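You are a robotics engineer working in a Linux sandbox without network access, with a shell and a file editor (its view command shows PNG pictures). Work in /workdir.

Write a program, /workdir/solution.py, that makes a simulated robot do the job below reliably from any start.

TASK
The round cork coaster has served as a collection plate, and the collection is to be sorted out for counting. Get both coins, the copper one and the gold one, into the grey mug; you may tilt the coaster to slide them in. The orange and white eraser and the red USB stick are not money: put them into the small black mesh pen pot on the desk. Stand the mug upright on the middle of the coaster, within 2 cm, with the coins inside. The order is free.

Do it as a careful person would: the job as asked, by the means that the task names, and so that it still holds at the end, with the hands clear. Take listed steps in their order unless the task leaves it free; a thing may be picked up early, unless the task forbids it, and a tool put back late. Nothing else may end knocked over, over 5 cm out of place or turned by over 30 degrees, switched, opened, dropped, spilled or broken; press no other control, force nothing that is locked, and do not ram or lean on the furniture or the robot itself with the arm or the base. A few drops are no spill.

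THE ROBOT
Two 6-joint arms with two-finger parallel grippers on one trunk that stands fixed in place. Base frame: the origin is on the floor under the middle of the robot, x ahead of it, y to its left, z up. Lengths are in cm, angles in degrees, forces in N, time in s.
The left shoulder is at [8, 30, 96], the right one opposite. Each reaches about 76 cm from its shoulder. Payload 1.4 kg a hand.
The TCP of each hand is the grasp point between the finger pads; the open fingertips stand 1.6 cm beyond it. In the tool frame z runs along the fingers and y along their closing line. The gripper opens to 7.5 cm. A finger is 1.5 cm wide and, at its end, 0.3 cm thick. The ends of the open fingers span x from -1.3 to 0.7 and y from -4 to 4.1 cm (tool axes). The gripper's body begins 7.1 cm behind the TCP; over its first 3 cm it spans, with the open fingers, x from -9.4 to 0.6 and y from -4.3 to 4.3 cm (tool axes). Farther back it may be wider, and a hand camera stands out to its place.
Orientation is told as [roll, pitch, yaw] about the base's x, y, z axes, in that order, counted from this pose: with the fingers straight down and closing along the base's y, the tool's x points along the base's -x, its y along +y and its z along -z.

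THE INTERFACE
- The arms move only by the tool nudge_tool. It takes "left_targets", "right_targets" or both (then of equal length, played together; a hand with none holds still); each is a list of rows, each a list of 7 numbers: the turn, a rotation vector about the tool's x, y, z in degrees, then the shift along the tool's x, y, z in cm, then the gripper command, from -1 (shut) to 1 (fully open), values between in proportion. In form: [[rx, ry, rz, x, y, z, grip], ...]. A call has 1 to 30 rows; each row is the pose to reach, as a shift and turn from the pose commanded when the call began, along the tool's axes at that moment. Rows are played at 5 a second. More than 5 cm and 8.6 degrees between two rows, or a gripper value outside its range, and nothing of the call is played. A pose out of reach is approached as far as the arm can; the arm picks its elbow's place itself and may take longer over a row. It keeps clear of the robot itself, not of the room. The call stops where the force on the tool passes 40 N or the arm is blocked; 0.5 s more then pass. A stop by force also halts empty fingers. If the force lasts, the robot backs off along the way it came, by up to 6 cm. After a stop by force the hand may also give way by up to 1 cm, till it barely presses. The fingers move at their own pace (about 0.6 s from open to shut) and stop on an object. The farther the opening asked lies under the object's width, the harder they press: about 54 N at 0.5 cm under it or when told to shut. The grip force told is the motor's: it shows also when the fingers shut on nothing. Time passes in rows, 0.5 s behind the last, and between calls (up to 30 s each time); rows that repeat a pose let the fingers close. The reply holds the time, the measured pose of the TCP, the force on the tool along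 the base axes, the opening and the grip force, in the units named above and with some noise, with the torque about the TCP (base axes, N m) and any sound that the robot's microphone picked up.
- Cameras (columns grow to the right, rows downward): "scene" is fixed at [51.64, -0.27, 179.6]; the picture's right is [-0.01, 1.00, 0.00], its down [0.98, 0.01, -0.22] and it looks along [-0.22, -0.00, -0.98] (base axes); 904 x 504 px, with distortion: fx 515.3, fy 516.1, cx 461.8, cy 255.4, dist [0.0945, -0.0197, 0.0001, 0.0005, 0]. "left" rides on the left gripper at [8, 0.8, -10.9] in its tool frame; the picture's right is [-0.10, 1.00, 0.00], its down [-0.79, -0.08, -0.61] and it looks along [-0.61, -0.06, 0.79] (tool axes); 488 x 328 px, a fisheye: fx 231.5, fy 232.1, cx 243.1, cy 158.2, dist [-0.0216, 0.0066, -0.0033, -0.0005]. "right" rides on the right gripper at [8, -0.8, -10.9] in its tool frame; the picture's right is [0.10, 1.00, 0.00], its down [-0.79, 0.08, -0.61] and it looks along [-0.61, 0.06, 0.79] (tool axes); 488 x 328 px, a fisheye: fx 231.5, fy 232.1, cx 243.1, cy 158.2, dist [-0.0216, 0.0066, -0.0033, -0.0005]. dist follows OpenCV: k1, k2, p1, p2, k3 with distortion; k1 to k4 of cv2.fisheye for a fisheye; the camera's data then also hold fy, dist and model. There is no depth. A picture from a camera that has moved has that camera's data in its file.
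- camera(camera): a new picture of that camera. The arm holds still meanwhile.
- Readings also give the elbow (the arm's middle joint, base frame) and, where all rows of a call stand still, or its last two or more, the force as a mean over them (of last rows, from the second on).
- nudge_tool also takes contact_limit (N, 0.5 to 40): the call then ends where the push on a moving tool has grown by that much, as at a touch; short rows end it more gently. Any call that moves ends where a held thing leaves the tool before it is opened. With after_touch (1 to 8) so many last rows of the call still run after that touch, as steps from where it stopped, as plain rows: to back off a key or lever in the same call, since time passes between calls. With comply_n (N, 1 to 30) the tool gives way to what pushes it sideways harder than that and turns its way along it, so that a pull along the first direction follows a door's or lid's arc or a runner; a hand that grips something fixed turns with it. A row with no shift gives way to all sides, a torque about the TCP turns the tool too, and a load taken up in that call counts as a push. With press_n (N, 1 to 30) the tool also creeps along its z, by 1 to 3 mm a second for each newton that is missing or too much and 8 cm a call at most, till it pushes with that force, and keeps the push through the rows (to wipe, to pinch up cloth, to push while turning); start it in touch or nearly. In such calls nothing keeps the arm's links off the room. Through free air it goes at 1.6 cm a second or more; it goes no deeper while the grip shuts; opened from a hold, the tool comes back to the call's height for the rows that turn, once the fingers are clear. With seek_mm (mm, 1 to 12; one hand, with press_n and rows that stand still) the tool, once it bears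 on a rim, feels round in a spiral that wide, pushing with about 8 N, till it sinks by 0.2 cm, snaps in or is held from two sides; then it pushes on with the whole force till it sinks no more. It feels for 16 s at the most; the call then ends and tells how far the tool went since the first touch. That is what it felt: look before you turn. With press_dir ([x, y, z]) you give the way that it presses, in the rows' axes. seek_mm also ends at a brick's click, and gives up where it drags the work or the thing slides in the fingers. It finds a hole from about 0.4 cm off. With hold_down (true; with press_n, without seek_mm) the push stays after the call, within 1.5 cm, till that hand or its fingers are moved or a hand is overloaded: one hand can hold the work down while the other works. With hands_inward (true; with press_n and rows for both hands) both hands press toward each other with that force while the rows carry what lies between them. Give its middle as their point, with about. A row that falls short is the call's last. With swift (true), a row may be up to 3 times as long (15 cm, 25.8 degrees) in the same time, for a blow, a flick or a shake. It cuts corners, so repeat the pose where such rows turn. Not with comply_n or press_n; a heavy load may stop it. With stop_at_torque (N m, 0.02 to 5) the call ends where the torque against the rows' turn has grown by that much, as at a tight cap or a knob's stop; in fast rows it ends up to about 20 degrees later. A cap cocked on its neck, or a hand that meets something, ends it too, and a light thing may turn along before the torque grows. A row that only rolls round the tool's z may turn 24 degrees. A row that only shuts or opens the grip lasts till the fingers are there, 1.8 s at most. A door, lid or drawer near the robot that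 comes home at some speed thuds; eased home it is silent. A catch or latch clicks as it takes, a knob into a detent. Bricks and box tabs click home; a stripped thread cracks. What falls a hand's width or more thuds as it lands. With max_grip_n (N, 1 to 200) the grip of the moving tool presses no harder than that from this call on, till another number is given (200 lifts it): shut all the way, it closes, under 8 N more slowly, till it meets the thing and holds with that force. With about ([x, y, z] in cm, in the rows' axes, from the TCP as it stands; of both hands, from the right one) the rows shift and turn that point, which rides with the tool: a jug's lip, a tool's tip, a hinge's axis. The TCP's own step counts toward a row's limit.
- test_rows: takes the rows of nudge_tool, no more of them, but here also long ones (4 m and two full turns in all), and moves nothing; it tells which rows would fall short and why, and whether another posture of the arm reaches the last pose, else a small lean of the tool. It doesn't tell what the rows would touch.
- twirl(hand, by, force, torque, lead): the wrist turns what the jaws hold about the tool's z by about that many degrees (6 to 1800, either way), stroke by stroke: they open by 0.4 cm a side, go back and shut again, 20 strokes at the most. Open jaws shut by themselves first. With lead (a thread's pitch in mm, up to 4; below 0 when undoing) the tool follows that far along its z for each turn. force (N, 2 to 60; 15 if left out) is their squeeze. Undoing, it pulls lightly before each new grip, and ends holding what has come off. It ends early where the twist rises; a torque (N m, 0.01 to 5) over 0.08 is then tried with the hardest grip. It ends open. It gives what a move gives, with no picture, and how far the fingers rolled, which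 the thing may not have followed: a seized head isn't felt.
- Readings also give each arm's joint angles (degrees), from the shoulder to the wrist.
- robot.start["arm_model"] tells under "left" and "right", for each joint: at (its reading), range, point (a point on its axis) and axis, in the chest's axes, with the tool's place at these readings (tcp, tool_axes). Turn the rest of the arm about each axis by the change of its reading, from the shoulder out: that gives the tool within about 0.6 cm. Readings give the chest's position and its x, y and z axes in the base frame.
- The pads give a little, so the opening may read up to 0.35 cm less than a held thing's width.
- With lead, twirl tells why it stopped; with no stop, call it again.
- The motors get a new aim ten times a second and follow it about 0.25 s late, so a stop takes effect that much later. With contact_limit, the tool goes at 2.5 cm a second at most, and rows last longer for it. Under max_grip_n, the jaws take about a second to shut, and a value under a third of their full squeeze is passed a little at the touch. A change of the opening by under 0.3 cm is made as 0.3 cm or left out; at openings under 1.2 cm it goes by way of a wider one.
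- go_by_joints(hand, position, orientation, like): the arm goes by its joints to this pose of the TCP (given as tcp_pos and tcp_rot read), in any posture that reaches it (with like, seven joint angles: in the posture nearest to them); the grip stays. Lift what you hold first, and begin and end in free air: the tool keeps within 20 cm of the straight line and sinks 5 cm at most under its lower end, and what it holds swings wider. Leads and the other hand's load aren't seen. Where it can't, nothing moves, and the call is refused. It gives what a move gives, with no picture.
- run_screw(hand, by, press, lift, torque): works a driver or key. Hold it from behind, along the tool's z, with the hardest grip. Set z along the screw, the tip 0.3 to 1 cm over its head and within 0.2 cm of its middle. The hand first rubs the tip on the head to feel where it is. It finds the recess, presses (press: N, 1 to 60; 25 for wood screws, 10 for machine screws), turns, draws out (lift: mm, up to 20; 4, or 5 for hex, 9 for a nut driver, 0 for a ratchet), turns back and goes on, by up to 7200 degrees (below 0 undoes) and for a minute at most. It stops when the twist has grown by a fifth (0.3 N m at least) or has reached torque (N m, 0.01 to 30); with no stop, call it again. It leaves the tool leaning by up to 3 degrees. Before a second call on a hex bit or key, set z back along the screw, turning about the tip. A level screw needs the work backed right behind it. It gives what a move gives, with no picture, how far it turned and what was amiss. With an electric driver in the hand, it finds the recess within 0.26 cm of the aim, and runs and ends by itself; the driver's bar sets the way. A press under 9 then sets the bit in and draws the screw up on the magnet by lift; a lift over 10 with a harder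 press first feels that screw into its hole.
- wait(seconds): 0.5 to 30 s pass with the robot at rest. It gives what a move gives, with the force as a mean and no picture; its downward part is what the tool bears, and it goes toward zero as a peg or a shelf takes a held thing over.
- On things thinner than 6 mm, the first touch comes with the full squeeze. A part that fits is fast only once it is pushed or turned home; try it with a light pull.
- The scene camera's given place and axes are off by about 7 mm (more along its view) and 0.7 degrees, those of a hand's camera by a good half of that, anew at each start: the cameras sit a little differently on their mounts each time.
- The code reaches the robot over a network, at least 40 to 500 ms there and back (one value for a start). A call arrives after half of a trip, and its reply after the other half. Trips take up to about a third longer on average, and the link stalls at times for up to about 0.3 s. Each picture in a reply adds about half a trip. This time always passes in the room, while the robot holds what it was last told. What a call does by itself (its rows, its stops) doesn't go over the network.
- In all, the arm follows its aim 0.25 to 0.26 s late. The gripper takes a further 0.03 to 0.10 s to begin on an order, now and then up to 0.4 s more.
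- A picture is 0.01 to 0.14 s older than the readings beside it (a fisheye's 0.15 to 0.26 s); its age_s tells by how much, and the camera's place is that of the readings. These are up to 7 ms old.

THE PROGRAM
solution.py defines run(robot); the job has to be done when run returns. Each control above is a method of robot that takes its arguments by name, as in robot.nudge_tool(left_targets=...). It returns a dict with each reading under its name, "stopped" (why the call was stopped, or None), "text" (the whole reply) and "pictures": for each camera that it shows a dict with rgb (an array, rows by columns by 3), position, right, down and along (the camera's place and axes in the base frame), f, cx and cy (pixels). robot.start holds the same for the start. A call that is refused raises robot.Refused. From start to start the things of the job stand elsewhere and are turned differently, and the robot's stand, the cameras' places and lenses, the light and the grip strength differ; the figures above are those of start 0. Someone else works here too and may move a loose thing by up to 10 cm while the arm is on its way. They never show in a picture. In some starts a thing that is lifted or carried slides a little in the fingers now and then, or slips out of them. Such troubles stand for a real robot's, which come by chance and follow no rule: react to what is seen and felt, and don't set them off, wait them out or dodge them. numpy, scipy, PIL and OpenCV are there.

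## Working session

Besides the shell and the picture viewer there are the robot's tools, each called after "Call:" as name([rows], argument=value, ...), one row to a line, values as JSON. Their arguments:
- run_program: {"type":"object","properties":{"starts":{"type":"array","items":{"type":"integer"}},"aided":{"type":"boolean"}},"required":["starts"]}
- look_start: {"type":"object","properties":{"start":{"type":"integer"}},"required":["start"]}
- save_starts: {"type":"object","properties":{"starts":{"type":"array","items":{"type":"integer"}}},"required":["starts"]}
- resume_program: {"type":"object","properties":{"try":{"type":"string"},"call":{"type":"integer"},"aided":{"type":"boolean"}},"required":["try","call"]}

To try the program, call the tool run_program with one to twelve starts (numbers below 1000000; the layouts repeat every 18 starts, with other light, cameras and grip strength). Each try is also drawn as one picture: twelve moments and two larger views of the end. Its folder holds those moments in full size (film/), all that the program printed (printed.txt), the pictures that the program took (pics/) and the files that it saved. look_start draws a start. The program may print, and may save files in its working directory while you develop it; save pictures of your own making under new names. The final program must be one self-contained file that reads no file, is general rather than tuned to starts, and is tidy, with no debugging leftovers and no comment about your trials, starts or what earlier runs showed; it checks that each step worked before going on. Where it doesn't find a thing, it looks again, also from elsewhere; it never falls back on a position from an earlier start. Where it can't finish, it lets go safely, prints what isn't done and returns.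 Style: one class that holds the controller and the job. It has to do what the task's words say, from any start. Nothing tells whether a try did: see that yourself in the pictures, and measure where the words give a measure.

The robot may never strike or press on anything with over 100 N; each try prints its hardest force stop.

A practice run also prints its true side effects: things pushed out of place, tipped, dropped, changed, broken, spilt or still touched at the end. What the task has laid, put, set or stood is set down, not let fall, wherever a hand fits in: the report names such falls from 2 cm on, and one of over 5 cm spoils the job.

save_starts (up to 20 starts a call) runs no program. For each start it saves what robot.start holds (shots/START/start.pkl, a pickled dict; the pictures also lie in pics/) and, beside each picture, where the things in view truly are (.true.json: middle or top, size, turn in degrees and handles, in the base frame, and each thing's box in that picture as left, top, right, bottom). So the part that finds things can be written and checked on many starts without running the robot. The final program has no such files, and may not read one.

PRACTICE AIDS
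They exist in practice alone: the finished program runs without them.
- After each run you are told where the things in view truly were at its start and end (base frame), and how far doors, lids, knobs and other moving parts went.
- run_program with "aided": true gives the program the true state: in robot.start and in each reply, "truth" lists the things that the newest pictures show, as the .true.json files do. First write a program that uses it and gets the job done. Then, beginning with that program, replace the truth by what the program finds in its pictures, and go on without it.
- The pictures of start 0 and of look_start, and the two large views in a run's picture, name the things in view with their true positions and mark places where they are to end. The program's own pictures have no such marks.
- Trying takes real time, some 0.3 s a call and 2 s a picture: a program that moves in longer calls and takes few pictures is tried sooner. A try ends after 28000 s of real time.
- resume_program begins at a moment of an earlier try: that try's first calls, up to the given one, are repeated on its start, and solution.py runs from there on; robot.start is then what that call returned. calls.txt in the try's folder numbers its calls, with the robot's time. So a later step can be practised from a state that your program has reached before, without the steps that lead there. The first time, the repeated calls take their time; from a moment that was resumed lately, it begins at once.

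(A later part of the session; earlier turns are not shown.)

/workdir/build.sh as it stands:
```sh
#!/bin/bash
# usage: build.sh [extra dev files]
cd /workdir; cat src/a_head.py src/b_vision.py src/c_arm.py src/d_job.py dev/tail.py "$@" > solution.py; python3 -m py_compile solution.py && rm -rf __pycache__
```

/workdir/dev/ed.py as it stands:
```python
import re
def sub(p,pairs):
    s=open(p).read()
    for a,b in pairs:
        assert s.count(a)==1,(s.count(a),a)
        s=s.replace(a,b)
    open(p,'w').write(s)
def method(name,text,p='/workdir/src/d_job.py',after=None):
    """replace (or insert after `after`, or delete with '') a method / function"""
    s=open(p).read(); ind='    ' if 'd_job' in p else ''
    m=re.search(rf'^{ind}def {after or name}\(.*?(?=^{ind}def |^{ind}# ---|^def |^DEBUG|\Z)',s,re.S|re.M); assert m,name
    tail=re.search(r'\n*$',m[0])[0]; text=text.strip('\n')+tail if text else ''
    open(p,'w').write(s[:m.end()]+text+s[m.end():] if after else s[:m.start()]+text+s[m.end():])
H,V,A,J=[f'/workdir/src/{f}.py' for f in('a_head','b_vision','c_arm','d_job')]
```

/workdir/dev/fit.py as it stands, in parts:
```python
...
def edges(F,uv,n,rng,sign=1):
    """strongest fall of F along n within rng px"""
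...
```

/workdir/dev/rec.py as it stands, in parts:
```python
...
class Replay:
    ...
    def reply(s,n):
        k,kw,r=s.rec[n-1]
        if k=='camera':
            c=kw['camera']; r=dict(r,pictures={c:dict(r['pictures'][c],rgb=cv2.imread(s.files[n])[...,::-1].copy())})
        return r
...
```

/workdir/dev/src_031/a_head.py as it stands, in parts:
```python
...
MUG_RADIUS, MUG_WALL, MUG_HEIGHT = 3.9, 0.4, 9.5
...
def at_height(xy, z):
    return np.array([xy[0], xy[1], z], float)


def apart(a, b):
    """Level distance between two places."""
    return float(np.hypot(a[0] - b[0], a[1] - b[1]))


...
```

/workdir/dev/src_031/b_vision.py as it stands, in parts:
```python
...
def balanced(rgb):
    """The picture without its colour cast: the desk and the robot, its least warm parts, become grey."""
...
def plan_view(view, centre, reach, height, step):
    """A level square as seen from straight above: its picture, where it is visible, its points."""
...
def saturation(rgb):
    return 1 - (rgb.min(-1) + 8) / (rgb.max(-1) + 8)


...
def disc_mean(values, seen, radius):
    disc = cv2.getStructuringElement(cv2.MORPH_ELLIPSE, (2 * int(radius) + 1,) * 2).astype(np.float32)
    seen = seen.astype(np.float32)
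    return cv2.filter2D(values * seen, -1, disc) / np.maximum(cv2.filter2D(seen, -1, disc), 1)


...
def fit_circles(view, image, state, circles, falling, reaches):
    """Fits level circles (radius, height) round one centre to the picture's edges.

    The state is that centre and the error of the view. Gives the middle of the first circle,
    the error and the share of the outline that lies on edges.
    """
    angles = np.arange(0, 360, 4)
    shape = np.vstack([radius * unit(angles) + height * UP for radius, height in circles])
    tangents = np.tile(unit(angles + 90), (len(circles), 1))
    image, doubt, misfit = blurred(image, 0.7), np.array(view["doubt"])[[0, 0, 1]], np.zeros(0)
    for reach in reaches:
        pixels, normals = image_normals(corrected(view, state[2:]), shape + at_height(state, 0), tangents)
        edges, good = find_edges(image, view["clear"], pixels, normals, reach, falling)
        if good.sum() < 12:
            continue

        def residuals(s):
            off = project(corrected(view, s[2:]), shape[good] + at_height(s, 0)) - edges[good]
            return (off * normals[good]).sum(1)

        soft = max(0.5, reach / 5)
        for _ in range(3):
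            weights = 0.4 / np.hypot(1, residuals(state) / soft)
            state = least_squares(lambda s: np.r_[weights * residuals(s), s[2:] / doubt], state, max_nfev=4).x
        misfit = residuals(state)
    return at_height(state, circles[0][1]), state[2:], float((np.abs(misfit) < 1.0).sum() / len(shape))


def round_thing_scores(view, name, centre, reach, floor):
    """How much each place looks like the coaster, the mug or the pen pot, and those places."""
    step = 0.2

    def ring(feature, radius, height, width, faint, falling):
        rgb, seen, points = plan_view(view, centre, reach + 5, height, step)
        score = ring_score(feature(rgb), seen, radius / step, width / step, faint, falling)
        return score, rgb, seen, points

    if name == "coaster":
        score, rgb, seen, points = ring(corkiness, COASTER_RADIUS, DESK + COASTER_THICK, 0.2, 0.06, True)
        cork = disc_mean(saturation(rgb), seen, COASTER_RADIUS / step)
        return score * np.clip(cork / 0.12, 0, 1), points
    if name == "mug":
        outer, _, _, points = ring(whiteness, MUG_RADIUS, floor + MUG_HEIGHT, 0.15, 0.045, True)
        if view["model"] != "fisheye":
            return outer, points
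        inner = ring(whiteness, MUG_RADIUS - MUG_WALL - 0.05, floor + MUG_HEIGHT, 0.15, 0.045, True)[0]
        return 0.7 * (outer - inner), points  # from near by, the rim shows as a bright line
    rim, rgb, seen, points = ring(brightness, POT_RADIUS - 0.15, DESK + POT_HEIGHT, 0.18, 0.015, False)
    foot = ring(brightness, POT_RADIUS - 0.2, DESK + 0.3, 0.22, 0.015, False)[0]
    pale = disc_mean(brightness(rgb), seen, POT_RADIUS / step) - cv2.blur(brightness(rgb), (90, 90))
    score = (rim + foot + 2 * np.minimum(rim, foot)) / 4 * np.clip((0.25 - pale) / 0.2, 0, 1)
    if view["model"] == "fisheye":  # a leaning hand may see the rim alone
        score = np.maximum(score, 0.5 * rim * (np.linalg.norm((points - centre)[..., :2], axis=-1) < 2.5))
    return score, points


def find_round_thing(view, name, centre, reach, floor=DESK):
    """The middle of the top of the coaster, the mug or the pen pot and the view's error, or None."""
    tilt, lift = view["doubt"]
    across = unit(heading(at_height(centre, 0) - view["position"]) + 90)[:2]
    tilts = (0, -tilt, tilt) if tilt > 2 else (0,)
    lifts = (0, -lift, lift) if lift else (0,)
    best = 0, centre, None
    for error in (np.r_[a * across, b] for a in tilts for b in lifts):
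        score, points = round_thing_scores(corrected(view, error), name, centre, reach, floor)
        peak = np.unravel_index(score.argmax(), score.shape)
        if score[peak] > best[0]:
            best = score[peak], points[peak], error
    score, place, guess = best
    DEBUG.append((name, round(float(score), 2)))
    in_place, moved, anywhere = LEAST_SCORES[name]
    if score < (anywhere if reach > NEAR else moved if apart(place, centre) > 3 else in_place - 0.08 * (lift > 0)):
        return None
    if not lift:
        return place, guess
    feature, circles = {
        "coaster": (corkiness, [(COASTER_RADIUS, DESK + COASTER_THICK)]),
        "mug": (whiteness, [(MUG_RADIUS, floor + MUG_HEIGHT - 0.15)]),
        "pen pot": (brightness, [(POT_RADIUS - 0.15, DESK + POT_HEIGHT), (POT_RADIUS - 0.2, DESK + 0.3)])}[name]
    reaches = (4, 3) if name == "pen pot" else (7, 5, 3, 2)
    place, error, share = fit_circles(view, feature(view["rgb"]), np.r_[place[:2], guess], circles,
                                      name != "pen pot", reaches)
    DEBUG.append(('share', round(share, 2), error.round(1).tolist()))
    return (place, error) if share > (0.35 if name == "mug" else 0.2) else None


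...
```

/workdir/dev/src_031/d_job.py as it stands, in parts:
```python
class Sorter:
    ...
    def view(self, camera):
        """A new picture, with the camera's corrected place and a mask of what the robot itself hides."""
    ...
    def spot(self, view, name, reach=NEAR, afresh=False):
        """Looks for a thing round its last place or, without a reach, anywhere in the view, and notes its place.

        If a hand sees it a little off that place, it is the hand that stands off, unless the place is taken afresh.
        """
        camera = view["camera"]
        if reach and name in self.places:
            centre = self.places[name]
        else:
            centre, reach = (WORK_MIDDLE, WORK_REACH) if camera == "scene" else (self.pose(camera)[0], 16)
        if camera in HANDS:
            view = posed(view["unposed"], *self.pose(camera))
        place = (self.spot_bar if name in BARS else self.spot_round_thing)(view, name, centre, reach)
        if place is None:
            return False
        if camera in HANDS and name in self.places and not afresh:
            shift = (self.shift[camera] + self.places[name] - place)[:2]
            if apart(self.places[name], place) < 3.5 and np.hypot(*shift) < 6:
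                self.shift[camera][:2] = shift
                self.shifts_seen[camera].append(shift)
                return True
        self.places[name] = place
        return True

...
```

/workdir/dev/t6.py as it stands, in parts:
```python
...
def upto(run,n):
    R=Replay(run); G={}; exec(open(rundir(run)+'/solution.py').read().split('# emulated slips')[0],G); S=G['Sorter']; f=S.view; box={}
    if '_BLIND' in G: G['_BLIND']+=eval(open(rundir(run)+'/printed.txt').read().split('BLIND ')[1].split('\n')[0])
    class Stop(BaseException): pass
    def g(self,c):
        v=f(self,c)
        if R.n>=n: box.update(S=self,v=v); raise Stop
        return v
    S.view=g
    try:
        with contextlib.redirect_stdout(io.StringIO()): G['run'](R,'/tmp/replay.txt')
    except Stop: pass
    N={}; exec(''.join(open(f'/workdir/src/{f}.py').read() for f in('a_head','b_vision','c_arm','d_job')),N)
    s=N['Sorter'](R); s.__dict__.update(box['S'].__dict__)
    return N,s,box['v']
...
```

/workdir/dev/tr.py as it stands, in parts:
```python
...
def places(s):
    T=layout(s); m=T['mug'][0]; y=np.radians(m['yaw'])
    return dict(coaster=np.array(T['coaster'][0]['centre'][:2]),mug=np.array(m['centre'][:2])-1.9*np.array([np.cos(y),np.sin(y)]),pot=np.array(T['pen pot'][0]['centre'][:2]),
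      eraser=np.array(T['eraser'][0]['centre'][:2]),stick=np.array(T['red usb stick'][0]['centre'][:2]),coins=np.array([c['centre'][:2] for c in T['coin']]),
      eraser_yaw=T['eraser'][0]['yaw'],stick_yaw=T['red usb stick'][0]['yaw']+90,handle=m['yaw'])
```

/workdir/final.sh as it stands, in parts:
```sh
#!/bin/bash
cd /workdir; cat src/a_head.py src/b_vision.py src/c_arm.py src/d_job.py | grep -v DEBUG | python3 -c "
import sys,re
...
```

View /workdir/runs/033_start2010/film.png

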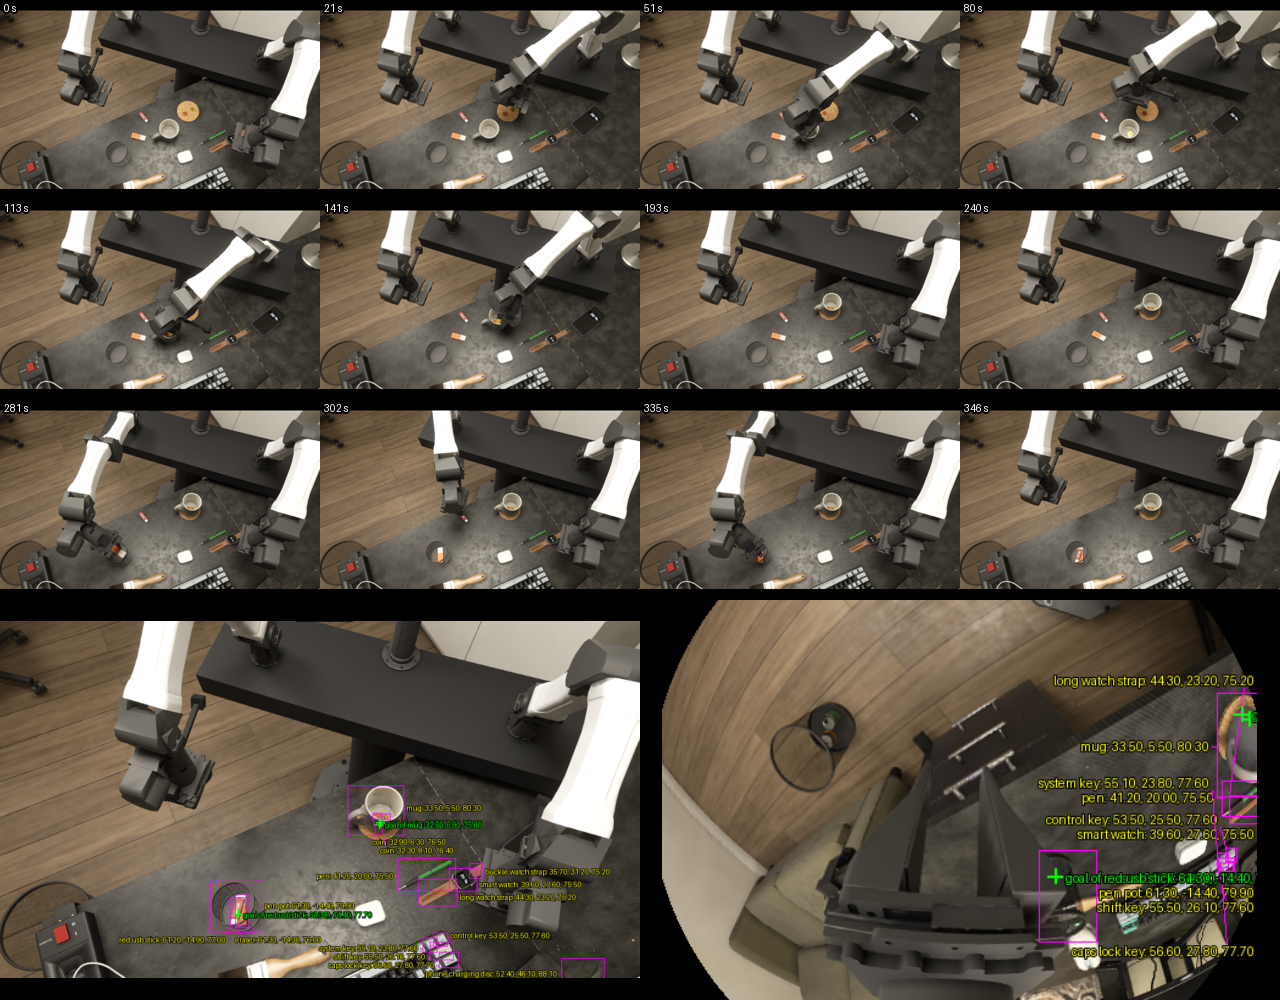

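View /workdir/runs/033_start2007/film.png

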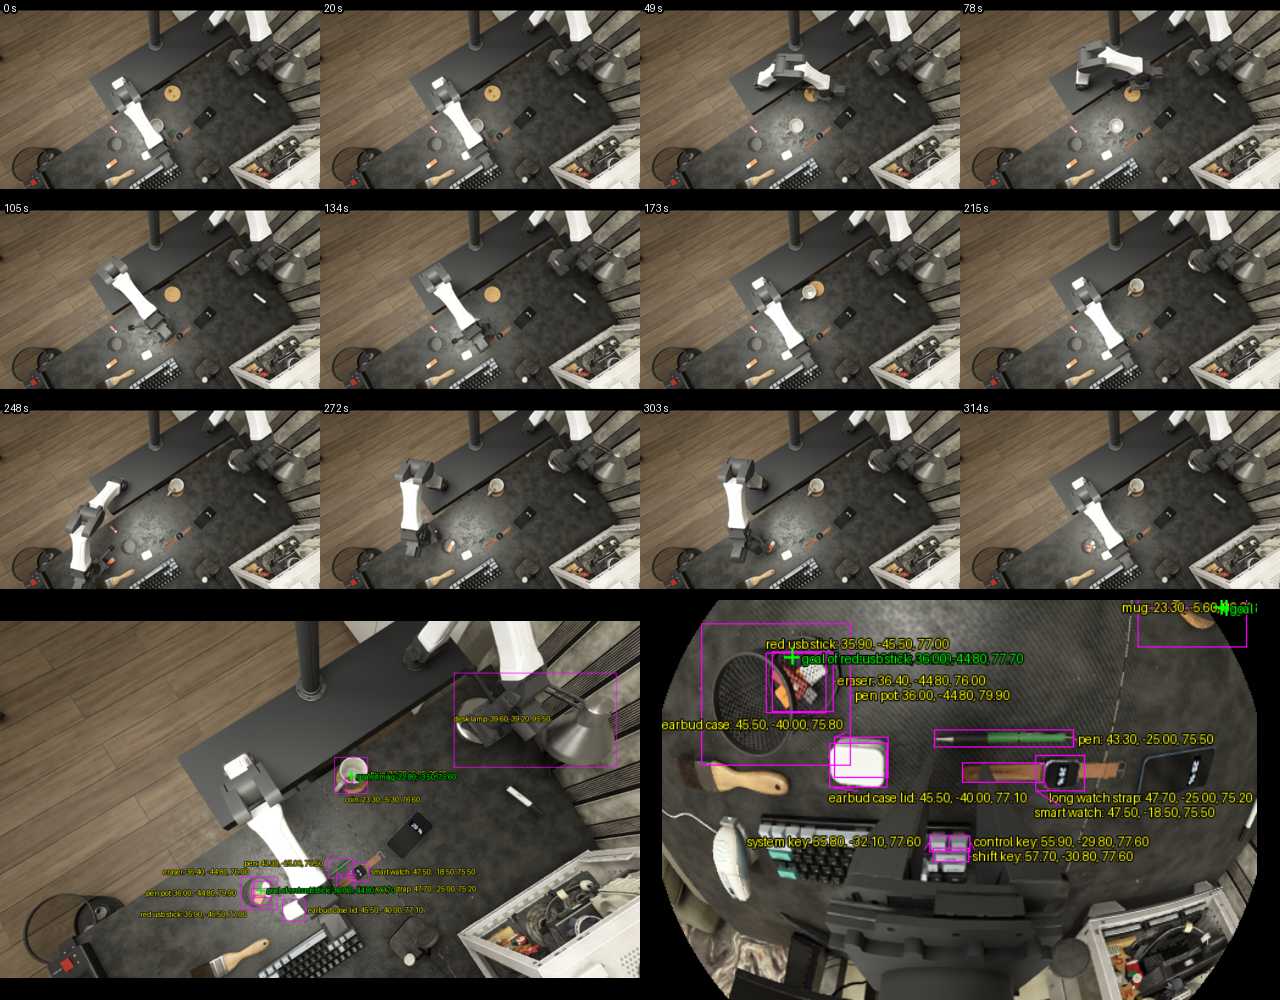

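```bash
cd /workdir; cat > dev/sheet2.py <<'EOF'
import sys,glob,cv2,numpy as np
d='/workdir/runs/'+sys.argv[1]; t0,t1=map(float,sys.argv[2:4])
calls=[l.split() for l in open(d+'/calls.txt')]; cams=[(int(c[0]),float(c[1])) for c in calls if c[3]=='camera']
files=[f for f in sorted(glob.glob(d+'/pics/*.png'),key=lambda f:int(f.split('/')[-1].split('_')[0])) if not f.split('/')[-1].startswith('000_')]
files=files[len(files)-len(cams):]; ims=[]
for (n,t),f in zip(cams,files):
    if t0<=t<=t1:
        im=cv2.imread(f)
        if 'scene' in f: im=im[60:388,208:696].copy()
        cv2.putText(im,f'{n} {t}s',(5,18),0,.6,(0,255,255)); ims.append(cv2.resize(im,None,fx=.8,fy=.8,interpolation=cv2.INTER_AREA))
print(len(ims)); n=4
while len(ims)%n: ims.append(ims[0]*0)
cv2.imwrite('/workdir/dev/v.png',np.vstack([np.hstack(ims[i:i+n]) for i in range(0,len(ims),n)]))
EOF
python3 dev/sheet2.py 033_start2007 132 176; awk '$2>=132 && $2<=176' runs/033_start2007/calls.txt | awk '{printf "%s:%s:%s ",$1,$2,substr($4,1,4)}'
```

```text
7
102:134.1:nudg 103:135.2:wait 104:135.3:came 105:135.6:came 106:137.1:nudg 107:138.0:nudg 108:139.0:nudg 109:140.1:nudg 110:141.5:nudg 111:142.3:nudg 112:143.1:nudg 113:144.1:nudg 114:144.9:nudg 115:146.1:nudg 116:147.4:nudg 117:148.6:nudg 118:149.8:nudg 119:151.1:nudg 120:152.2:wait 121:152.3:came 122:153.7:nudg 123:154.8:wait 124:154.9:came 125:156.2:nudg 126:157.5:nudg 127:158.6:wait 128:158.7:came 129:159.0:came 130:159.9:nudg 131:162.4:nudg 132:163.8:nudg 133:165.4:nudg 134:166.9:nudg 135:172.1:nudg 136:173.2:nudg 137:173.3:came 138:175.6:nudg 
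```

View /workdir/dev/v.png

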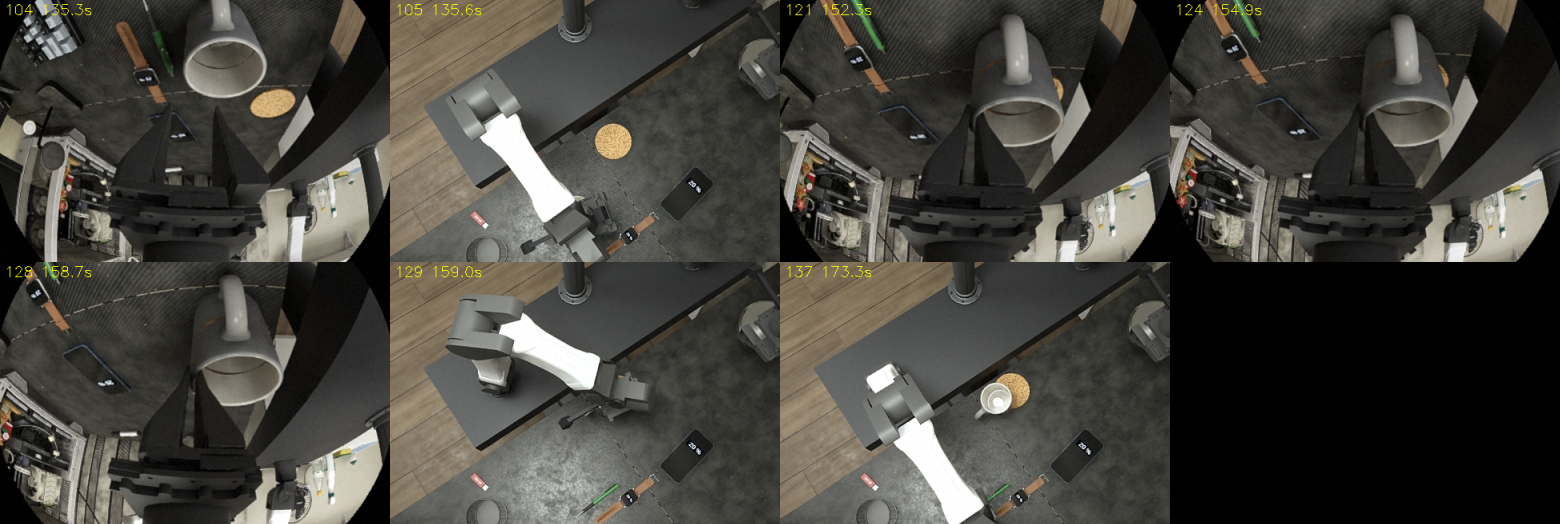

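```bash
cd /workdir; cp solution.py dev/final_033.py; ./build.sh
```

```text
(no output)
```

Call:
run_program(starts=[2007])

```text
start 2007: the program ran to its end; ended at 348 s after 276 calls; force stops 0; side effects: none; picture: runs/034_start2007/film.png
truly, at the start (base frame, cm): coin middle [22.0, -7.5, 75.7], turned -1.0 degrees; mug middle [35.4, -28.2, 79.7], turned -90.0 degrees; coin middle [26.0, -7.5, 75.7], turned -1.0 degrees; eraser middle [38.1, -58.9, 75.6], turned -88.0 degrees; pen pot middle [30.9, -50.2, 79.9], turned -92.0 degrees; red usb stick middle [21.5, -48.5, 75.4], turned 98.0 degrees; coaster top [24.0, -7.0, 75.6], turned -1.0 degrees; desk lamp middle [39.6, 39.2, 95.5], turned 85.0 degrees; pen middle [43.3, -25.0, 75.5], turned -88.0 degrees; earbud case lid middle [45.5, -40.0, 77.1], turned to -0.0 degrees (shut 0.0, open 105.0); long watch strap middle [47.7, -25.0, 75.2], turned to 0.8 degrees (shut -20.0, open 75.0); earbud case middle [45.5, -40.0, 75.8], turned -98.0 degrees; desk lamp switch middle [33.5, 44.0, 77.2], slid to -0.0 (shut 0.0, open 0.2); smart watch middle [47.5, -18.5, 75.5], turned 2.0 degrees; control key middle [55.9, -29.8, 77.6], slid to -0.0 (shut 0.0, open 0.4); system key middle [55.8, -32.1, 77.6], slid to -0.0 (shut 0.0, open 0.4)
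truly, at the end (base frame, cm): coin middle [24.8, -7.7, 76.6], turned -26.0 degrees; mug middle [24.7, -7.6, 80.3], turned -95.0 degrees; eraser middle [31.1, -50.4, 76.0], turned 52.0 degrees; pen pot middle [30.9, -50.1, 79.9], turned -92.0 degrees; red usb stick middle [32.7, -51.2, 76.5], turned 142.0 degrees; coaster top [24.1, -5.5, 75.6], turned -4.0 degrees; desk lamp middle [39.6, 39.2, 95.5], turned 85.0 degrees; pen middle [43.3, -25.0, 75.5], turned -88.0 degrees; earbud case lid middle [45.5, -40.0, 77.1], turned to -0.0 degrees (shut 0.0, open 105.0); long watch strap middle [47.7, -25.0, 75.2], turned to 0.8 degrees (shut -20.0, open 75.0); earbud case middle [45.5, -40.0, 75.8], turned -98.0 degrees; smart watch middle [47.5, -18.5, 75.5], turned 2.0 degrees; control key middle [55.9, -29.8, 77.6], slid to -0.0 (shut 0.0, open 0.4); system key middle [55.8, -32.1, 77.6], slid to -0.0 (shut 0.0, open 0.4); shift key middle [57.7, -30.8, 77.6], slid to -0.0 (shut 0.0, open 0.4); letter x key middle [57.5, -35.8, 77.6], slid to -0.0 (shut 0.0, open 0.4)
truly, parts that move: earbud case lid turns from 0 (shut) to 105 (open) degrees: -0 at the start, -0 to -0 on the way, -0 at the end; long watch strap turns from -20 (shut) to 75 (open) degrees: 0.8 at the start, 0.8 to 0.8 on the way, 0.8 at the end; desk lamp switch slides from 0 (shut) to 2 (open) mm: -0 at the start, -0 to -0 on the way, -0 at the end; control key slides from 0 (shut) to 4 (open) mm: -0 at the start, -0 to -0 on the way, -0 at the end; system key slides from 0 (shut) to 4 (open) mm: -0 at the start, -0 to -0 on the way, -0 at the end; buckle watch strap turns from -20 (shut) to 75 (open) degrees: 0.9 at the start, 0.9 to 0.9 on the way, 0.9 at the end; alt key slides from 0 (shut)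 to 4 (open) mm: -0 at the start, -0 to -0 on the way, -0 at the end; letter x key slides from 0 (shut) to 4 (open) mm: -0 at the start, -0 to -0 on the way, -0 at the end
Setback: the mug slid in the fingers.
The job is done.
calls 276, clock 348, cpu 20
```

```bash
cd /workdir; cp dev/final_033.py solution.py; awk '/place_mug/{n++} n>=1 && n<=2' runs/034_start2007/log.txt | grep -v 'park\|survey\|best_hand\|put_back\|home_in' | cut -c1-165 | head -75
```

```text
[ 94   117]  place_mug 
[ 95   117]    spot <scene> mug 12 True => False  [(mug, 0.56)]
[ 95   117]    spot <scene> mug None True => False  [(mug, 0.6)]
[ 95   117]    travel right [26.2,-9.8,90.0] y5/l-0/r0 within=1.00
[ 96   121]     . r 11r  -> [26.3,-8.4,90.3] [-0.6,-3.5,4.3] w=2.97 F=[2.3,0.4,0.8]  
[ 97   121]    spot <scene> mug 12 True => True [35.8,-26.4,85.1] 270.00 [(mug, 0.9)]
[ 97   121]    spot <scene> coaster 12 True => False  [(coaster, 0.26)]
[ 97   121]    spot <scene> coaster None True => False  [(coaster, 0.37)]
[ 99   123]    spot <right> coaster 12 True => True [23.8,-7.4,75.6]  sh[0.3,-1.4,-0.5] [(coaster, 0.96), (share, 1.0, [-0.1, -0.3, 0.2])]
[ 99   123]     travel right [40.2,-31.6,88.0] y0/l-4/r-0 within=1.00
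[100   126]      . r 10r  -> [39.6,-30.5,90.8] [-0.7,-1.3,-0.1] w=2.97 F=[-2.7,1.2,0.5]  
[101   127]      . r 2r  -> [40.2,-30.2,88.7] [0.1,-1.1,0.1] w=2.97 F=[0.5,0.4,1.5]  
[101   127]    workable {position=[39.4,-27.5,84.2] swing=0.00 hand=right cost=0.94 tool=y82/l22/r0} carry the mug to the coaster =>   
[101   127]    travel right [39.4,-27.5,90.0] y82/l22/r0 within=0.90
[102   134]     . r 19r  -> [38.8,-26.4,90.0] [-3.4,-22.9,82.7] w=3.57 F=[5.3,-0.4,-0.7]  
[104   135]    spot <right> mug => True [35.8,-26.4,85.1] 270.00 sh[-0.1,0.2,-0.6] [(mug, 1.04), (share, 0.94, [0.6, 0.7, -0.1])]
[105   135]    notice_moves {'pen pot'} => ()  [(pen pot, 0.69)]
[105   135]    workable {position=[39.4,-27.5,84.2] swing=0.00 hand=right cost=0.58 tool=y82/l22/r0} carry the mug to the coaster =>   
[106   137]   . r 2r  -> [39.7,-27.3,88.8] [-6.8,-23.0,84.9] w=3.57 F=[0.7,1.3,3.0]  
[107   138]   . r 1r  -> [39.4,-27.8,88.1] [-5.7,-22.7,84.2] w=3.57 F=[0.5,1.1,0.0]  
[107   138]   lower right [39.4,-27.5,84.2] y82/l22/r0
[108   139]    . r 2r  -> [39.6,-27.6,86.4] [-6.1,-22.8,84.2] w=3.57 F=[2.7,-1.4,1.6]  
[109   140]    . r 2r  -> [39.5,-27.7,84.8] [-6.0,-22.8,84.0] w=3.57 F=[-3.6,0.6,0.9]  
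[109   140]   grasp right mug (0.10,1.50) 200 <(72, 3)>
[110   141]    . r 2r {'max_grip_n': 200} -> [39.4,-27.7,84.7] [-5.7,-22.8,84.0] w=0.57 F=[-1.8,0.0,1.7]  
[110   141]   take_up right
[111   142]    . r 1r  -> [39.2,-27.6,84.8] [-5.3,-22.7,83.8] w=0.57 F=[-0.6,1.0,-3.8]  
[112   143]    . r 1r  -> [39.0,-27.7,85.2] [-4.4,-22.3,83.5] w=0.57 F=[4.3,-2.2,-4.5]  
[113   144]    . r 1r  -> [39.2,-27.8,85.8] [-5.3,-22.4,83.8] w=0.57 F=[-0.1,-0.4,-5.8]  
[114   145]    . r 1r  -> [39.4,-27.8,86.5] [-5.8,-22.6,83.9] w=0.57 F=[-0.2,-0.5,-5.4]  
[114   145]   carry right [27.2,-8.2,85.5] y82/l23/r0
[115   146]    . r 3r  -> [38.2,-25.4,86.8] [-6.0,-23.2,84.3] w=0.57 F=[4.0,-0.1,-4.1]  
[116   147]    . r 3r  -> [36.4,-22.9,86.5] [-5.8,-22.7,84.0] w=0.57 F=[6.3,-0.5,-3.5]  
[117   148]    . r 3r  -> [34.8,-20.4,86.3] [-5.9,-22.6,84.0] w=0.57 F=[4.6,0.1,-3.8]  
[118   150]    . r 3r  -> [33.4,-18.2,86.3] [-5.8,-22.4,84.0] w=0.57 F=[5.7,-0.2,-3.7]  
[119   151]    . r 3r  -> [31.9,-15.7,86.3] [-5.9,-22.3,83.9] w=0.57 F=[2.2,0.3,-2.6]  
[121   152]    held_rim <right> => [35.8,-26.8,85.1]  [(mug, 0.66), (share, 0.5, [-0.0, 0.2, 0.1])]
[122   154]    . r 3r  -> [30.5,-13.0,86.4] [-5.8,-22.6,83.7] w=0.57 F=[3.6,2.2,-2.7]  
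[124   155]    held_rim <right> => [35.9,-26.7,85.1]  [(mug, 0.59), (share, 0.53, [-0.4, 0.2, 0.1])]
[125   156]    . r 3r  -> [28.7,-11.0,86.2] [-5.6,-22.5,84.0] w=0.57 F=[4.3,1.2,-2.2]  
[126   158]    . r 3r  -> [26.8,-8.6,86.1] [-5.6,-22.6,84.2] w=0.57 F=[-0.4,-1.9,-4.4]  
[127   158]    . r 1r  -> [27.3,-8.3,86.2] [-5.8,-22.9,84.0] w=0.57 F=[-3.8,-4.3,-3.3]  
[129   160]   held_rim <right> => [35.8,-26.9,85.1]  [(mug, 0.77), (share, 0.58, [0.4, 0.1, -0.0])]
[129   160]   spot <right> coaster => False  [(coaster, 0.44), (share, 0.19, [-0.1, 0.0, -0.0])]
[130   160]   notice_moves {'coaster'} => ()  [(coaster, 0.23)]
[131   161]   . r 1r  -> [27.3,-7.8,86.1] [-6.0,-23.0,84.0] w=0.57 F=[-3.8,-4.6,-2.5]  
[131   161]   set_down right 3.00
[131   161]    touch_down right
[131   161]     press_down right 9 force=4
[132   163]      . r 9r {'press_n': 4} -> [27.4,-7.6,86.0] [-6.1,-23.2,84.1] w=0.57 F=[-0.9,-2.6,3.1]  
[132   163]     press_down right 4 force=5
[133   165]      . r 4r {'press_n': 5} -> [27.5,-7.5,86.0] [-6.2,-23.4,84.1] w=0.57 F=[-1.0,-2.0,4.4]  
[133   165]    release right 3.00
[134   166]     . r 2r  -> [27.8,-7.2,85.8] [-6.6,-24.1,84.0] w=3.57 F=[0.1,-2.3,1.3]  
[135   168]    . r 4r  -> [27.8,-7.3,89.0] [-6.3,-23.7,83.9] w=3.57 F=[-2.2,-2.0,-2.6]  
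[135   168]  place_mug 
[135   168]     travel right [40.1,-31.5,87.9] y0/l-5/r0 within=1.00
[136   173]      . r 23r  -> [39.7,-29.9,91.1] [1.0,-1.0,0.6] w=3.57 F=[-7.8,1.0,-0.9]  
[137   174]      . r 2r  -> [40.1,-30.2,88.7] [-0.3,-0.7,0.1] w=3.57 F=[-2.2,-0.1,0.8]  
[138   174]    spot <scene> mug 12 True => True [24.4,-8.4,85.1] 270.00 [(mug, 0.91)]
[138   174]    spot <scene> coaster 12 True => True [25.2,-7.0,75.6]  [(coaster, 0.78)]
[138   174]   level left
[139   176]    . l 2r  -> [30.6,30.1,88.5] [-0.3,0.0,0.1] w=7.5 F=[0.1,-0.1,-0.8]  
[141   177]     workable {position=[24.4,-8.4,90.0] hand=left cost=0.48 tool=y-4/l15/r-0} look at the mug =>   
[141   177]     travel left [24.4,-8.4,90.0] y-4/l15/r-0 within=0.90
[142   182]      . l 19r  -> [23.8,-6.5,90.1] [-0.2,-14.6,-4.3] w=7.5 F=[-2.3,6.4,-1.4]  
[144   183]     spot <left> mug => True [24.4,-8.4,85.1] 270.00 sh[0.3,-0.3,-0.5] [(mug, 0.97), (share, 0.9, [-0.5, 1.3, -0.5])]
[145   183]     notice_moves {'pen pot'} => ()  [(pen pot, 0.69)]
[145   183]     workable {position=[24.4,-8.4,90.0] hand=left cost=0.57 tool=y-4/l20/r0} look at the mug =>   
[145   183]     levelled [0.3,-0.3,-0.5] [-0.5,1.3,0.0] [('[0.2,0.0,-0.3]', '0.65'), ('[0.2,0.0,-0.3]', '0.55')]
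[145   183]    workable {position=[24.2,-4.6,84.2] swing=0.00 hand=left cost=0.76 tool=y-4/l15/r-0} carry the mug to the coaster =>   
[145   183]    travel left [24.2,-4.6,90.0] y-4/l15/r-0 within=0.90
[146   186]     . l 2r  -> [23.8,-4.9,90.0] [0.9,-15.8,-4.5] w=3.6 F=[2.8,-5.1,-0.1]  
[148   187]    spot <left> mug => True [24.4,-8.4,85.1] 270.00 sh[0.0,-0.4,-0.5] [(mug, 0.98), (share, 0.88, [-0.2, 0.4, 0.0])]
[149   187]    notice_moves {'pen pot'} => ()  [(pen pot, 0.68)]
```

```bash
cd /workdir; awk '/place_mug/{exit} 1' runs/034_start2007/log.txt | grep 'spot <.*> mug\|survey\|move_coin\|spot <scene> coaster\|notice' | cut -c1-165 | tail -22; ./sheet 034_start2007 $(awk '/place_mug/{exit} /spot <scene> mug/{n=$2} END{print n}' <(sed 's/\[ */[ /' runs/034_start2007/log.txt)) 95 97; echo; grep -c . /dev/null; for f in runs/03[012]*/log.txt runs/02[4-8]*/log.txt; do awk -v f=$f '/grasp .* mug/{exit} /spot <.*> mug.*True \[.*,85.1\]/{print f; exit}' $f; done
```

```text
[  0     0]   survey mug coaster pen pot
[  1     0]    spot <scene> mug 12 True => False  [(mug, 0.6)]
[  1     0]    spot <scene> coaster 12 True => True [24.4,-7.2,75.6]  [(coaster, 0.97)]
[  3     4]    spot <scene> mug 12 True => True [35.6,-26.6,84.5] 270.00 [(mug, 0.87)]
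[ 12    15]     notice_moves {'pen pot', 'mug'} => ()  [(mug, 0.87), (pen pot, 0.68)]
[ 12    15]  move_coin 
[ 12    15]   survey coaster mug
[ 15    20]    spot <scene> mug 12 True => True [25.8,-9.6,84.5] 270.00 [(mug, 0.64)]
[ 19    25]     notice_moves {'pen pot', 'mug'} => (mug)  [(mug, 0.87), (pen pot, 0.69)]
[ 43    56]      spot <right> mug => True [35.8,-26.4,85.1] 270.00 sh[-0.1,0.1,-0.7] [(mug, 0.92), (share, 0.76, [0.8, 1.5, -0.6])]
[ 44    56]      notice_moves {'pen pot'} => ()  [(pen pot, 0.69)]
[ 50    62]  move_coin 
[ 50    62]   survey coaster mug
[ 57    72]     notice_moves {'pen pot', 'mug'} => (mug)  [(mug, 0.87), (pen pot, 0.69)]
[ 79   101]      spot <right> mug => True [35.8,-26.4,85.1] 270.00 sh[-0.2,-0.0,-0.7] [(mug, 0.97), (share, 0.91, [0.9, 1.6, -0.5])]
[ 80   101]      notice_moves {'pen pot'} => ()  [(pen pot, 0.68)]
[ 83   104]      spot <right> mug => True [35.8,-26.4,85.1] 270.00 sh[0.0,0.1,-0.7] [(mug, 1.05), (share, 0.79, [0.7, 0.5, 0.0])]
[ 84   104]      notice_moves {'pen pot'} => ()  [(pen pot, 0.68)]
[ 91   112]  move_coin 
[ 91   112]   survey coaster mug

0
runs/028_start27/log.txt
```

View /workdir/dev/v.png

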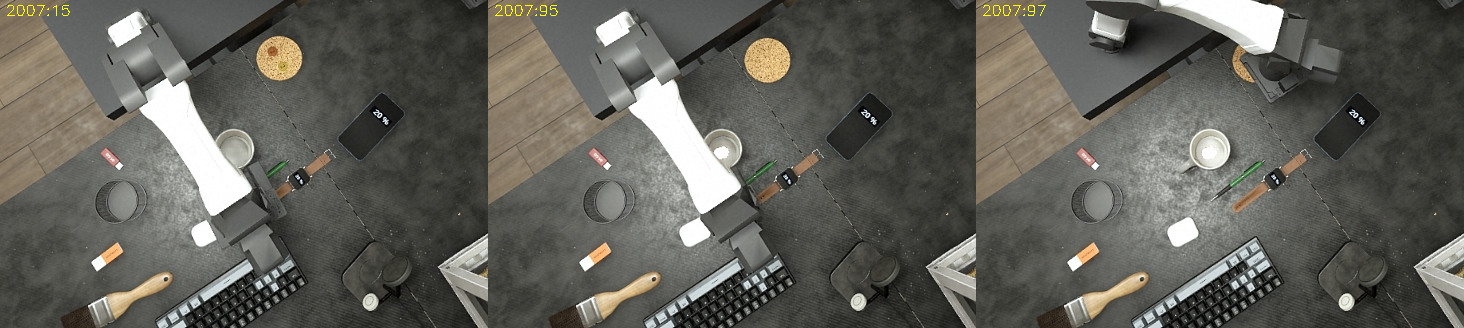

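```bash
cd /workdir; cat > dev/clear.py <<'EOF'
import glob,re,json,sys,numpy as np
out=[]
for f in sorted(g for p in sys.argv[1:] for g in glob.glob(f'/workdir/runs/{p}*/log.txt')):
    L=open(f).read().splitlines(); st=None
    for l in L:
        m=re.search(r'\. [lr] .*?-> (\[.*?\])',l)
        if m:
            p=json.loads(m[1])
            if st=='carry': path.append(p)
            if st=='land': land=p
            last=p
        elif ' carry ' in l and 'workable' not in l and 'best_hand' not in l and 'home_in' not in l and st!='carry': st='carry'; path=[]
        elif '!!!' in l: st=None
        elif 'set_down' in l and st=='carry': st='land'
        elif ' release ' in l and st=='land':
            P=np.array(path); d=np.linalg.norm(P[:,:2]-land[:2],axis=1)
            if d.max()>6: out.append((round(P[d<9,2].min()-land[2],1),f.split('/')[-2][9:]))
            st=None
print(sorted(out))
EOF
python3 dev/clear.py 026 030 031 032 034
cat > dev/sat.py <<'EOF'
import sys,glob,re,json,numpy as np,cv2
sys.path.insert(0,'/workdir/dev'); from rec import *
exec(''.join(open(f'/workdir/src/{f}.py').read() for f in('a_head','b_vision','c_arm')))
R={'mug':[],'coaster':[]}
for d in sorted(glob.glob('/workdir/runs/03[0124]_*')+glob.glob('/workdir/runs/02[456]_*')):
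    try: r=Replay(d.split('/')[-1])
    except Exception: continue
    for l in open(d+'/log.txt'):
        m=re.match(r'\[ *(\d+).*spot <scene> (mug|coaster) .*=> True (\[.*?\])',l)
        if not m or int(m[1]) not in r.files or 'scene' not in r.files[int(m[1])]: continue
        p=r.reply(int(m[1]))['pictures']['scene']; c=np.array(json.loads(m[3]))
        v=dict(p,rgb=balanced(p['rgb']),position=np.array(p['position']),axes=np.column_stack([p[k] for k in('right','down','along')]),clear=np.ones(p['rgb'].shape[:2],np.float32))
        if m[2]=='coaster' and R['mug'] and apart(R['mug'][-1][3],c)<9: continue
        rgb,seen,pts=plan_view(v,c,6,c[2],0.2); s=disc_mean(saturation(rgb),seen,MUG_RADIUS/0.2)[30,30]
        R[m[2]].append((round(float(s),2),d.split('start')[-1],int(m[1]),c))
for k,v in R.items():
    v=sorted(x[:3] for x in v); print(k,len(v),np.percentile([x[0] for x in v],[0,5,50,95,100]),v[:3],v[-5:])
EOF
python3 dev/sat.py
```

```text
[(np.float64(0.1), '2007'), (np.float64(0.2), '101'), (np.float64(0.4), '81'), (np.float64(0.6), '96'), (np.float64(0.7), '117'), (np.float64(0.8), '108'), (np.float64(0.8), '90'), (np.float64(0.9), '91'), (np.float64(0.9), '98'), (np.float64(0.9), '99'), (np.float64(1.0), '105'), (np.float64(1.0), '111'), (np.float64(1.0), '116'), (np.float64(1.0), '97'), (np.float64(1.1), '102'), (np.float64(1.1), '104'), (np.float64(1.1), '115'), (np.float64(1.2), '106'), (np.float64(1.2), '112'), (np.float64(1.2), '113'), (np.float64(1.2), '118'), (np.float64(1.2), '93'), (np.float64(1.3), '100'), (np.float64(1.3), '103'), (np.float64(1.3), '109'), (np.float64(1.3), '110'), (np.float64(1.3), '122'), (np.float64(1.4), '107'), (np.float64(1.4), '114'), (np.float64(1.4), '94'), (np.float64(1.5), '95')]
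mug 124 [0.03   0.03   0.07   0.1285 0.43  ] [(0.03, '110', 1), (0.03, '118', 1), (0.03, '2007', 3)] [(0.13, '111', 133), (0.13, '111', 158), (0.14, '100', 136), (0.14, '86', 181), (0.43, '2007', 15)]
coaster 57 [0.26 0.3  0.4  0.44 0.46] [(0.26, '97', 1), (0.29, '112', 1), (0.3, '85', 1)] [(0.44, '122', 101), (0.44, '86', 1), (0.44, '96', 1), (0.46, '104', 1), (0.46, '122', 1)]
```

```bash
cd /workdir; for d in runs/031_start101 runs/026_start81; do echo == $d; awk '/grasp .* mug/{f=1} f{print} f&&/ release /{exit}' $d/log.txt | grep -v 'press_down\|touch_down\|notice' | sed 's/ w=[0-9.]* F=/ /; s/  */ /g' | cut -c1-120; done
```

```text
== runs/031_start101
[103 125] grasp right mug (0.10,1.50) 200 <(72, 3)>
[104 127] . r 2r {'max_grip_n': 200} -> [33.3,7.0,84.2] [-1.6,-23.7,111.8] [-0.7,-1.9,1.2] 
[104 127] take_up right
[105 127] . r 1r -> [33.0,6.7,84.2] [-0.7,-23.3,111.5] [-2.0,-3.5,-2.5] 
[106 128] . r 1r -> [32.7,6.4,84.3] [0.5,-22.7,110.5] [-2.9,-3.7,-3.9] 
[107 129] . r 1r -> [33.1,6.6,84.6] [-0.3,-23.1,110.9] [-2.8,-3.4,-4.7] 
[108 130] . r 1r -> [33.5,7.1,85.1] [-1.5,-23.6,111.8] [6.5,6.0,-3.4] 
[109 130] . r 1r -> [33.3,7.0,85.8] [-1.6,-23.7,112.0] [1.6,1.9,-4.6] 
[109 130] carry right [21.0,21.7,85.4] y111/l23/r0
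[110 132] . r 3r -> [31.6,9.0,86.5] [-2.1,-24.1,112.3] [-3.6,-5.6,-3.3] 
[111 133] . r 3r -> [30.0,11.6,86.2] [-1.9,-23.7,112.2] [-2.1,-4.7,-3.3] 
[112 134] . r 3r -> [27.9,13.5,85.9] [-1.6,-23.4,112.1] [-3.8,-7.6,-4.2] 
[114 135] held_rim <right> => [36.5,6.9,84.5] [(mug, 1.02), (share, 0.61, [-0.7, 0.3, -0.1])]
[115 136] . r 3r -> [26.6,16.2,86.2] [-1.8,-24.0,112.1] [-3.9,-7.8,-3.5] 
[117 137] held_rim <right> => [36.5,6.9,84.5] [(mug, 1.04), (share, 0.61, [-0.8, 0.3, -0.1])]
[118 138] . r 3r -> [24.6,18.3,86.0] [-1.7,-23.9,111.9] [-2.8,-8.9,-3.3] 
[120 140] held_rim <right> => [36.5,6.9,84.5] [(mug, 0.98), (share, 0.62, [-0.8, 0.2, -0.1])]
[121 141] . r 3r -> [22.8,20.4,86.2] [-1.8,-23.6,111.9] [-4.7,-13.8,-5.7] 
[122 142] . r 3r -> [21.2,22.8,86.2] [-1.9,-23.6,112.0] [-3.5,-10.1,-5.0] 
[124 143] held_rim <right> => [36.5,6.9,84.5] [(mug, 1.02), (share, 0.59, [-0.9, 0.2, -0.1])]
[124 143] spot <right> coaster => True [24.8,23.4,75.6] sh[-0.1,-1.5,-0.8] [(coaster, 0.78), (share, 0.44, [0.1, -0.3, -
[125 144] . r 1r -> [21.4,23.6,85.8] [-0.9,-22.8,111.1] [-1.4,-3.6,-3.3] 
[126 145] . r 1r -> [21.3,23.8,85.6] [-1.3,-23.5,111.3] [-2.9,-11.6,-4.7] 
[126 145] set_down right 3.00
[127 147] . r 9r {'press_n': 4} -> [21.4,24.0,85.4] [-1.9,-24.2,111.6] [0.7,-0.8,-0.8] 
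[128 148] . r 4r {'press_n': 5} -> [21.3,24.0,85.4] [-2.0,-24.3,111.6] [2.7,6.8,3.9] 
[128 148] release right 3.00
== runs/026_start81
[127 173] grasp right mug (0.10,1.50) 200 <(72, 3)>
[128 174] . r 2r {'max_grip_n': 200} -> [35.6,-15.2,84.4] [1.7,-18.7,-12.1] [-0.9,0.1,2.4] 
[128 174] take_up right
[129 175] . r 1r -> [35.6,-15.2,84.5] [1.7,-18.7,-12.1] [-0.4,0.1,-4.1] 
[130 176] . r 1r -> [34.7,-15.6,84.5] [0.1,-16.9,-11.7] [-2.1,-3.3,-6.6] 
[131 177] . r 1r -> [35.4,-15.2,85.5] [1.3,-18.2,-12.0] [3.4,1.7,-5.6] 
[132 177] . r 1r -> [35.6,-15.0,86.2] [1.9,-18.8,-12.2] [-0.6,-0.1,-6.0] 
[132 177] carry right [23.8,-1.3,85.6] y-12/l15/r0
[133 179] . r 3r -> [34.2,-12.5,86.5] [2.8,-19.0,-12.3] [4.3,1.7,-3.9] 
[134 180] . r 3r -> [32.2,-10.8,86.3] [2.1,-19.0,-12.3] [3.2,-0.1,-2.9] 
[135 181] . r 3r -> [30.5,-8.8,86.2] [1.9,-19.0,-12.2] [3.2,0.9,-2.8] 
[137 182] held_rim <right> => [35.1,-19.8,84.5] [(mug, 0.97), (share, 0.56, [0.3, -0.5, -0.1])]
[138 184] . r 3r -> [28.6,-6.5,86.4] [2.0,-19.0,-12.1] [-1.5,-3.7,-3.3] 
[140 185] held_rim <right> => [35.1,-19.8,84.5] [(mug, 1.01), (share, 0.58, [0.3, -0.6, -0.1])]
[141 186] . r 3r -> [27.2,-4.5,86.3] [1.5,-18.8,-11.9] [-1.9,-4.0,-2.1] 
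[143 188] held_rim <right> => [35.1,-19.8,84.5] [(mug, 1.0), (share, 0.59, [0.2, -0.5, -0.1])]
[144 189] . r 3r -> [25.4,-2.3,86.3] [1.7,-18.6,-12.4] [-1.6,-4.5,-3.0] 
[145 190] . r 3r -> [23.8,0.2,86.1] [1.8,-18.6,-12.4] [-1.7,-4.3,-3.4] 
[147 191] held_rim <right> => [35.1,-19.8,84.5] [(mug, 1.03), (share, 0.59, [0.2, -0.1, -0.1])]
[147 191] spot <right> coaster => False [(coaster, 0.51), (share, 0.18, [-0.1, -0.1, 0.0])]
[149 193] . r 1r -> [23.6,-0.2,85.7] [1.3,-18.6,-12.1] [1.9,4.6,-3.1] 
[150 194] . r 1r -> [23.7,-0.5,86.3] [1.4,-18.7,-12.0] [1.6,4.1,-5.3] 
[150 194] set_down right 3.00
[151 196] . r 9r {'press_n': 4} -> [24.0,-0.4,85.3] [2.3,-19.0,-12.1] [0.3,2.4,2.6] 
[152 198] . r 4r {'press_n': 5} -> [24.0,-0.4,85.3] [2.4,-19.1,-12.1] [-0.7,1.0,3.5] 
[152 198] release right 3.00
```

```bash
cd /workdir; cat > dev/e35.py <<'EOF'
import sys; sys.path.insert(0,'dev')
from ed import *
sub(V,[('''        outer, _, _, points = ring(whiteness, MUG_RADIUS, floor + MUG_HEIGHT, 0.15, 0.045, True)
        if view["model"] != "fisheye":
            return outer, points
''','''        outer, rgb, seen, points = ring(whiteness, MUG_RADIUS, floor + MUG_HEIGHT, 0.15, 0.045, True)
        if view["model"] != "fisheye":  # from afar, only its greyness tells it from the coaster
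            cork = disc_mean(saturation(rgb), seen, MUG_RADIUS / step)
            return outer * np.clip((0.3 - cork) / 0.1, 0, 1), points
'''),
('''    The state is that centre and the error of the view. Gives the middle of the first circle,
    the error and the share of the outline that lies on edges.
''','''    The state is that centre and the error of the view. Gives both, and the share of the outline that lies on edges.
'''),
('''    return at_height(state, circles[0][1]), state[2:], float(''','''    return state[:2], state[2:], float('''),
('''    place, error, share = fit_circles(view, feature(view["rgb"]), np.r_[place[:2], guess], circles,
                                      name != "pen pot", reaches)
''','''    middle, error, share = fit_circles(view, feature(view["rgb"]), np.r_[place[:2], guess], circles,
                                       name != "pen pot", reaches)
'''),
('''    return (place, error) if share >''','''    return (at_height(middle, place[2]), error) if share >'''),
])
sub(J,[('''                self.shifts_seen[camera].append(shift)
                return True
''','''                self.shifts_seen[camera].append(shift)
                place = at_height(self.places[name], place[2])
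''')])
EOF
python3 dev/e35.py; grep -n 'fit_circles' src/*.py; awk 'length>120 {print FILENAME": "FNR": "length}' src/*.py
cat > dev/t8.py <<'EOF'
import sys,glob,re,json,numpy as np,cv2
sys.path.insert(0,'/workdir/dev'); from rec import *
N={};O={}
exec(''.join(open(f'/workdir/src/{f}.py').read() for f in('a_head','b_vision','c_arm')),N)
exec(''.join(open(f'/workdir/dev/src_031/{f}.py').read() for f in('a_head','b_vision','c_arm')),O)
same=0
for d in sorted(glob.glob('/workdir/runs/03[0124]_*')+glob.glob('/workdir/runs/02[456]_*')):
    r=Replay(d.split('/')[-1])
    for l in open(d+'/log.txt'):
        m=re.match(r'\[ *(\d+).*spot <scene> (mug) .*=> True (\[.*?\])',l)
        if not m or int(m[1]) not in r.files or 'scene' not in r.files[int(m[1])]: continue
        p=r.reply(int(m[1]))['pictures']['scene']; c=np.array(json.loads(m[3]))
        v=dict(p,rgb=N['balanced'](p['rgb']),position=np.array(p['position']),pivot=np.array(p['position']),doubt=(0,0),axes=np.column_stack([p[k] for k in('right','down','along')]),clear=np.ones(p['rgb'].shape[:2],np.float32))
        a,b=[M['find_round_thing'](v,'mug',c,12,c[2]-9.5) for M in (O,N)]
        if a and b and np.allclose(a[0],b[0]): same+=1
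        else: print(d.split('/')[-1],m[1],a and a[0].round(1),b and b[0].round(1))
print('same',same)
EOF
python3 dev/t8.py; ./build.sh
```

```text
src/b_vision.py:147:def fit_circles(view, image, state, circles, falling, reaches):
src/b_vision.py:227:    middle, error, share = fit_circles(view, feature(view["rgb"]), np.r_[place[:2], guess], circles,
same 124
```

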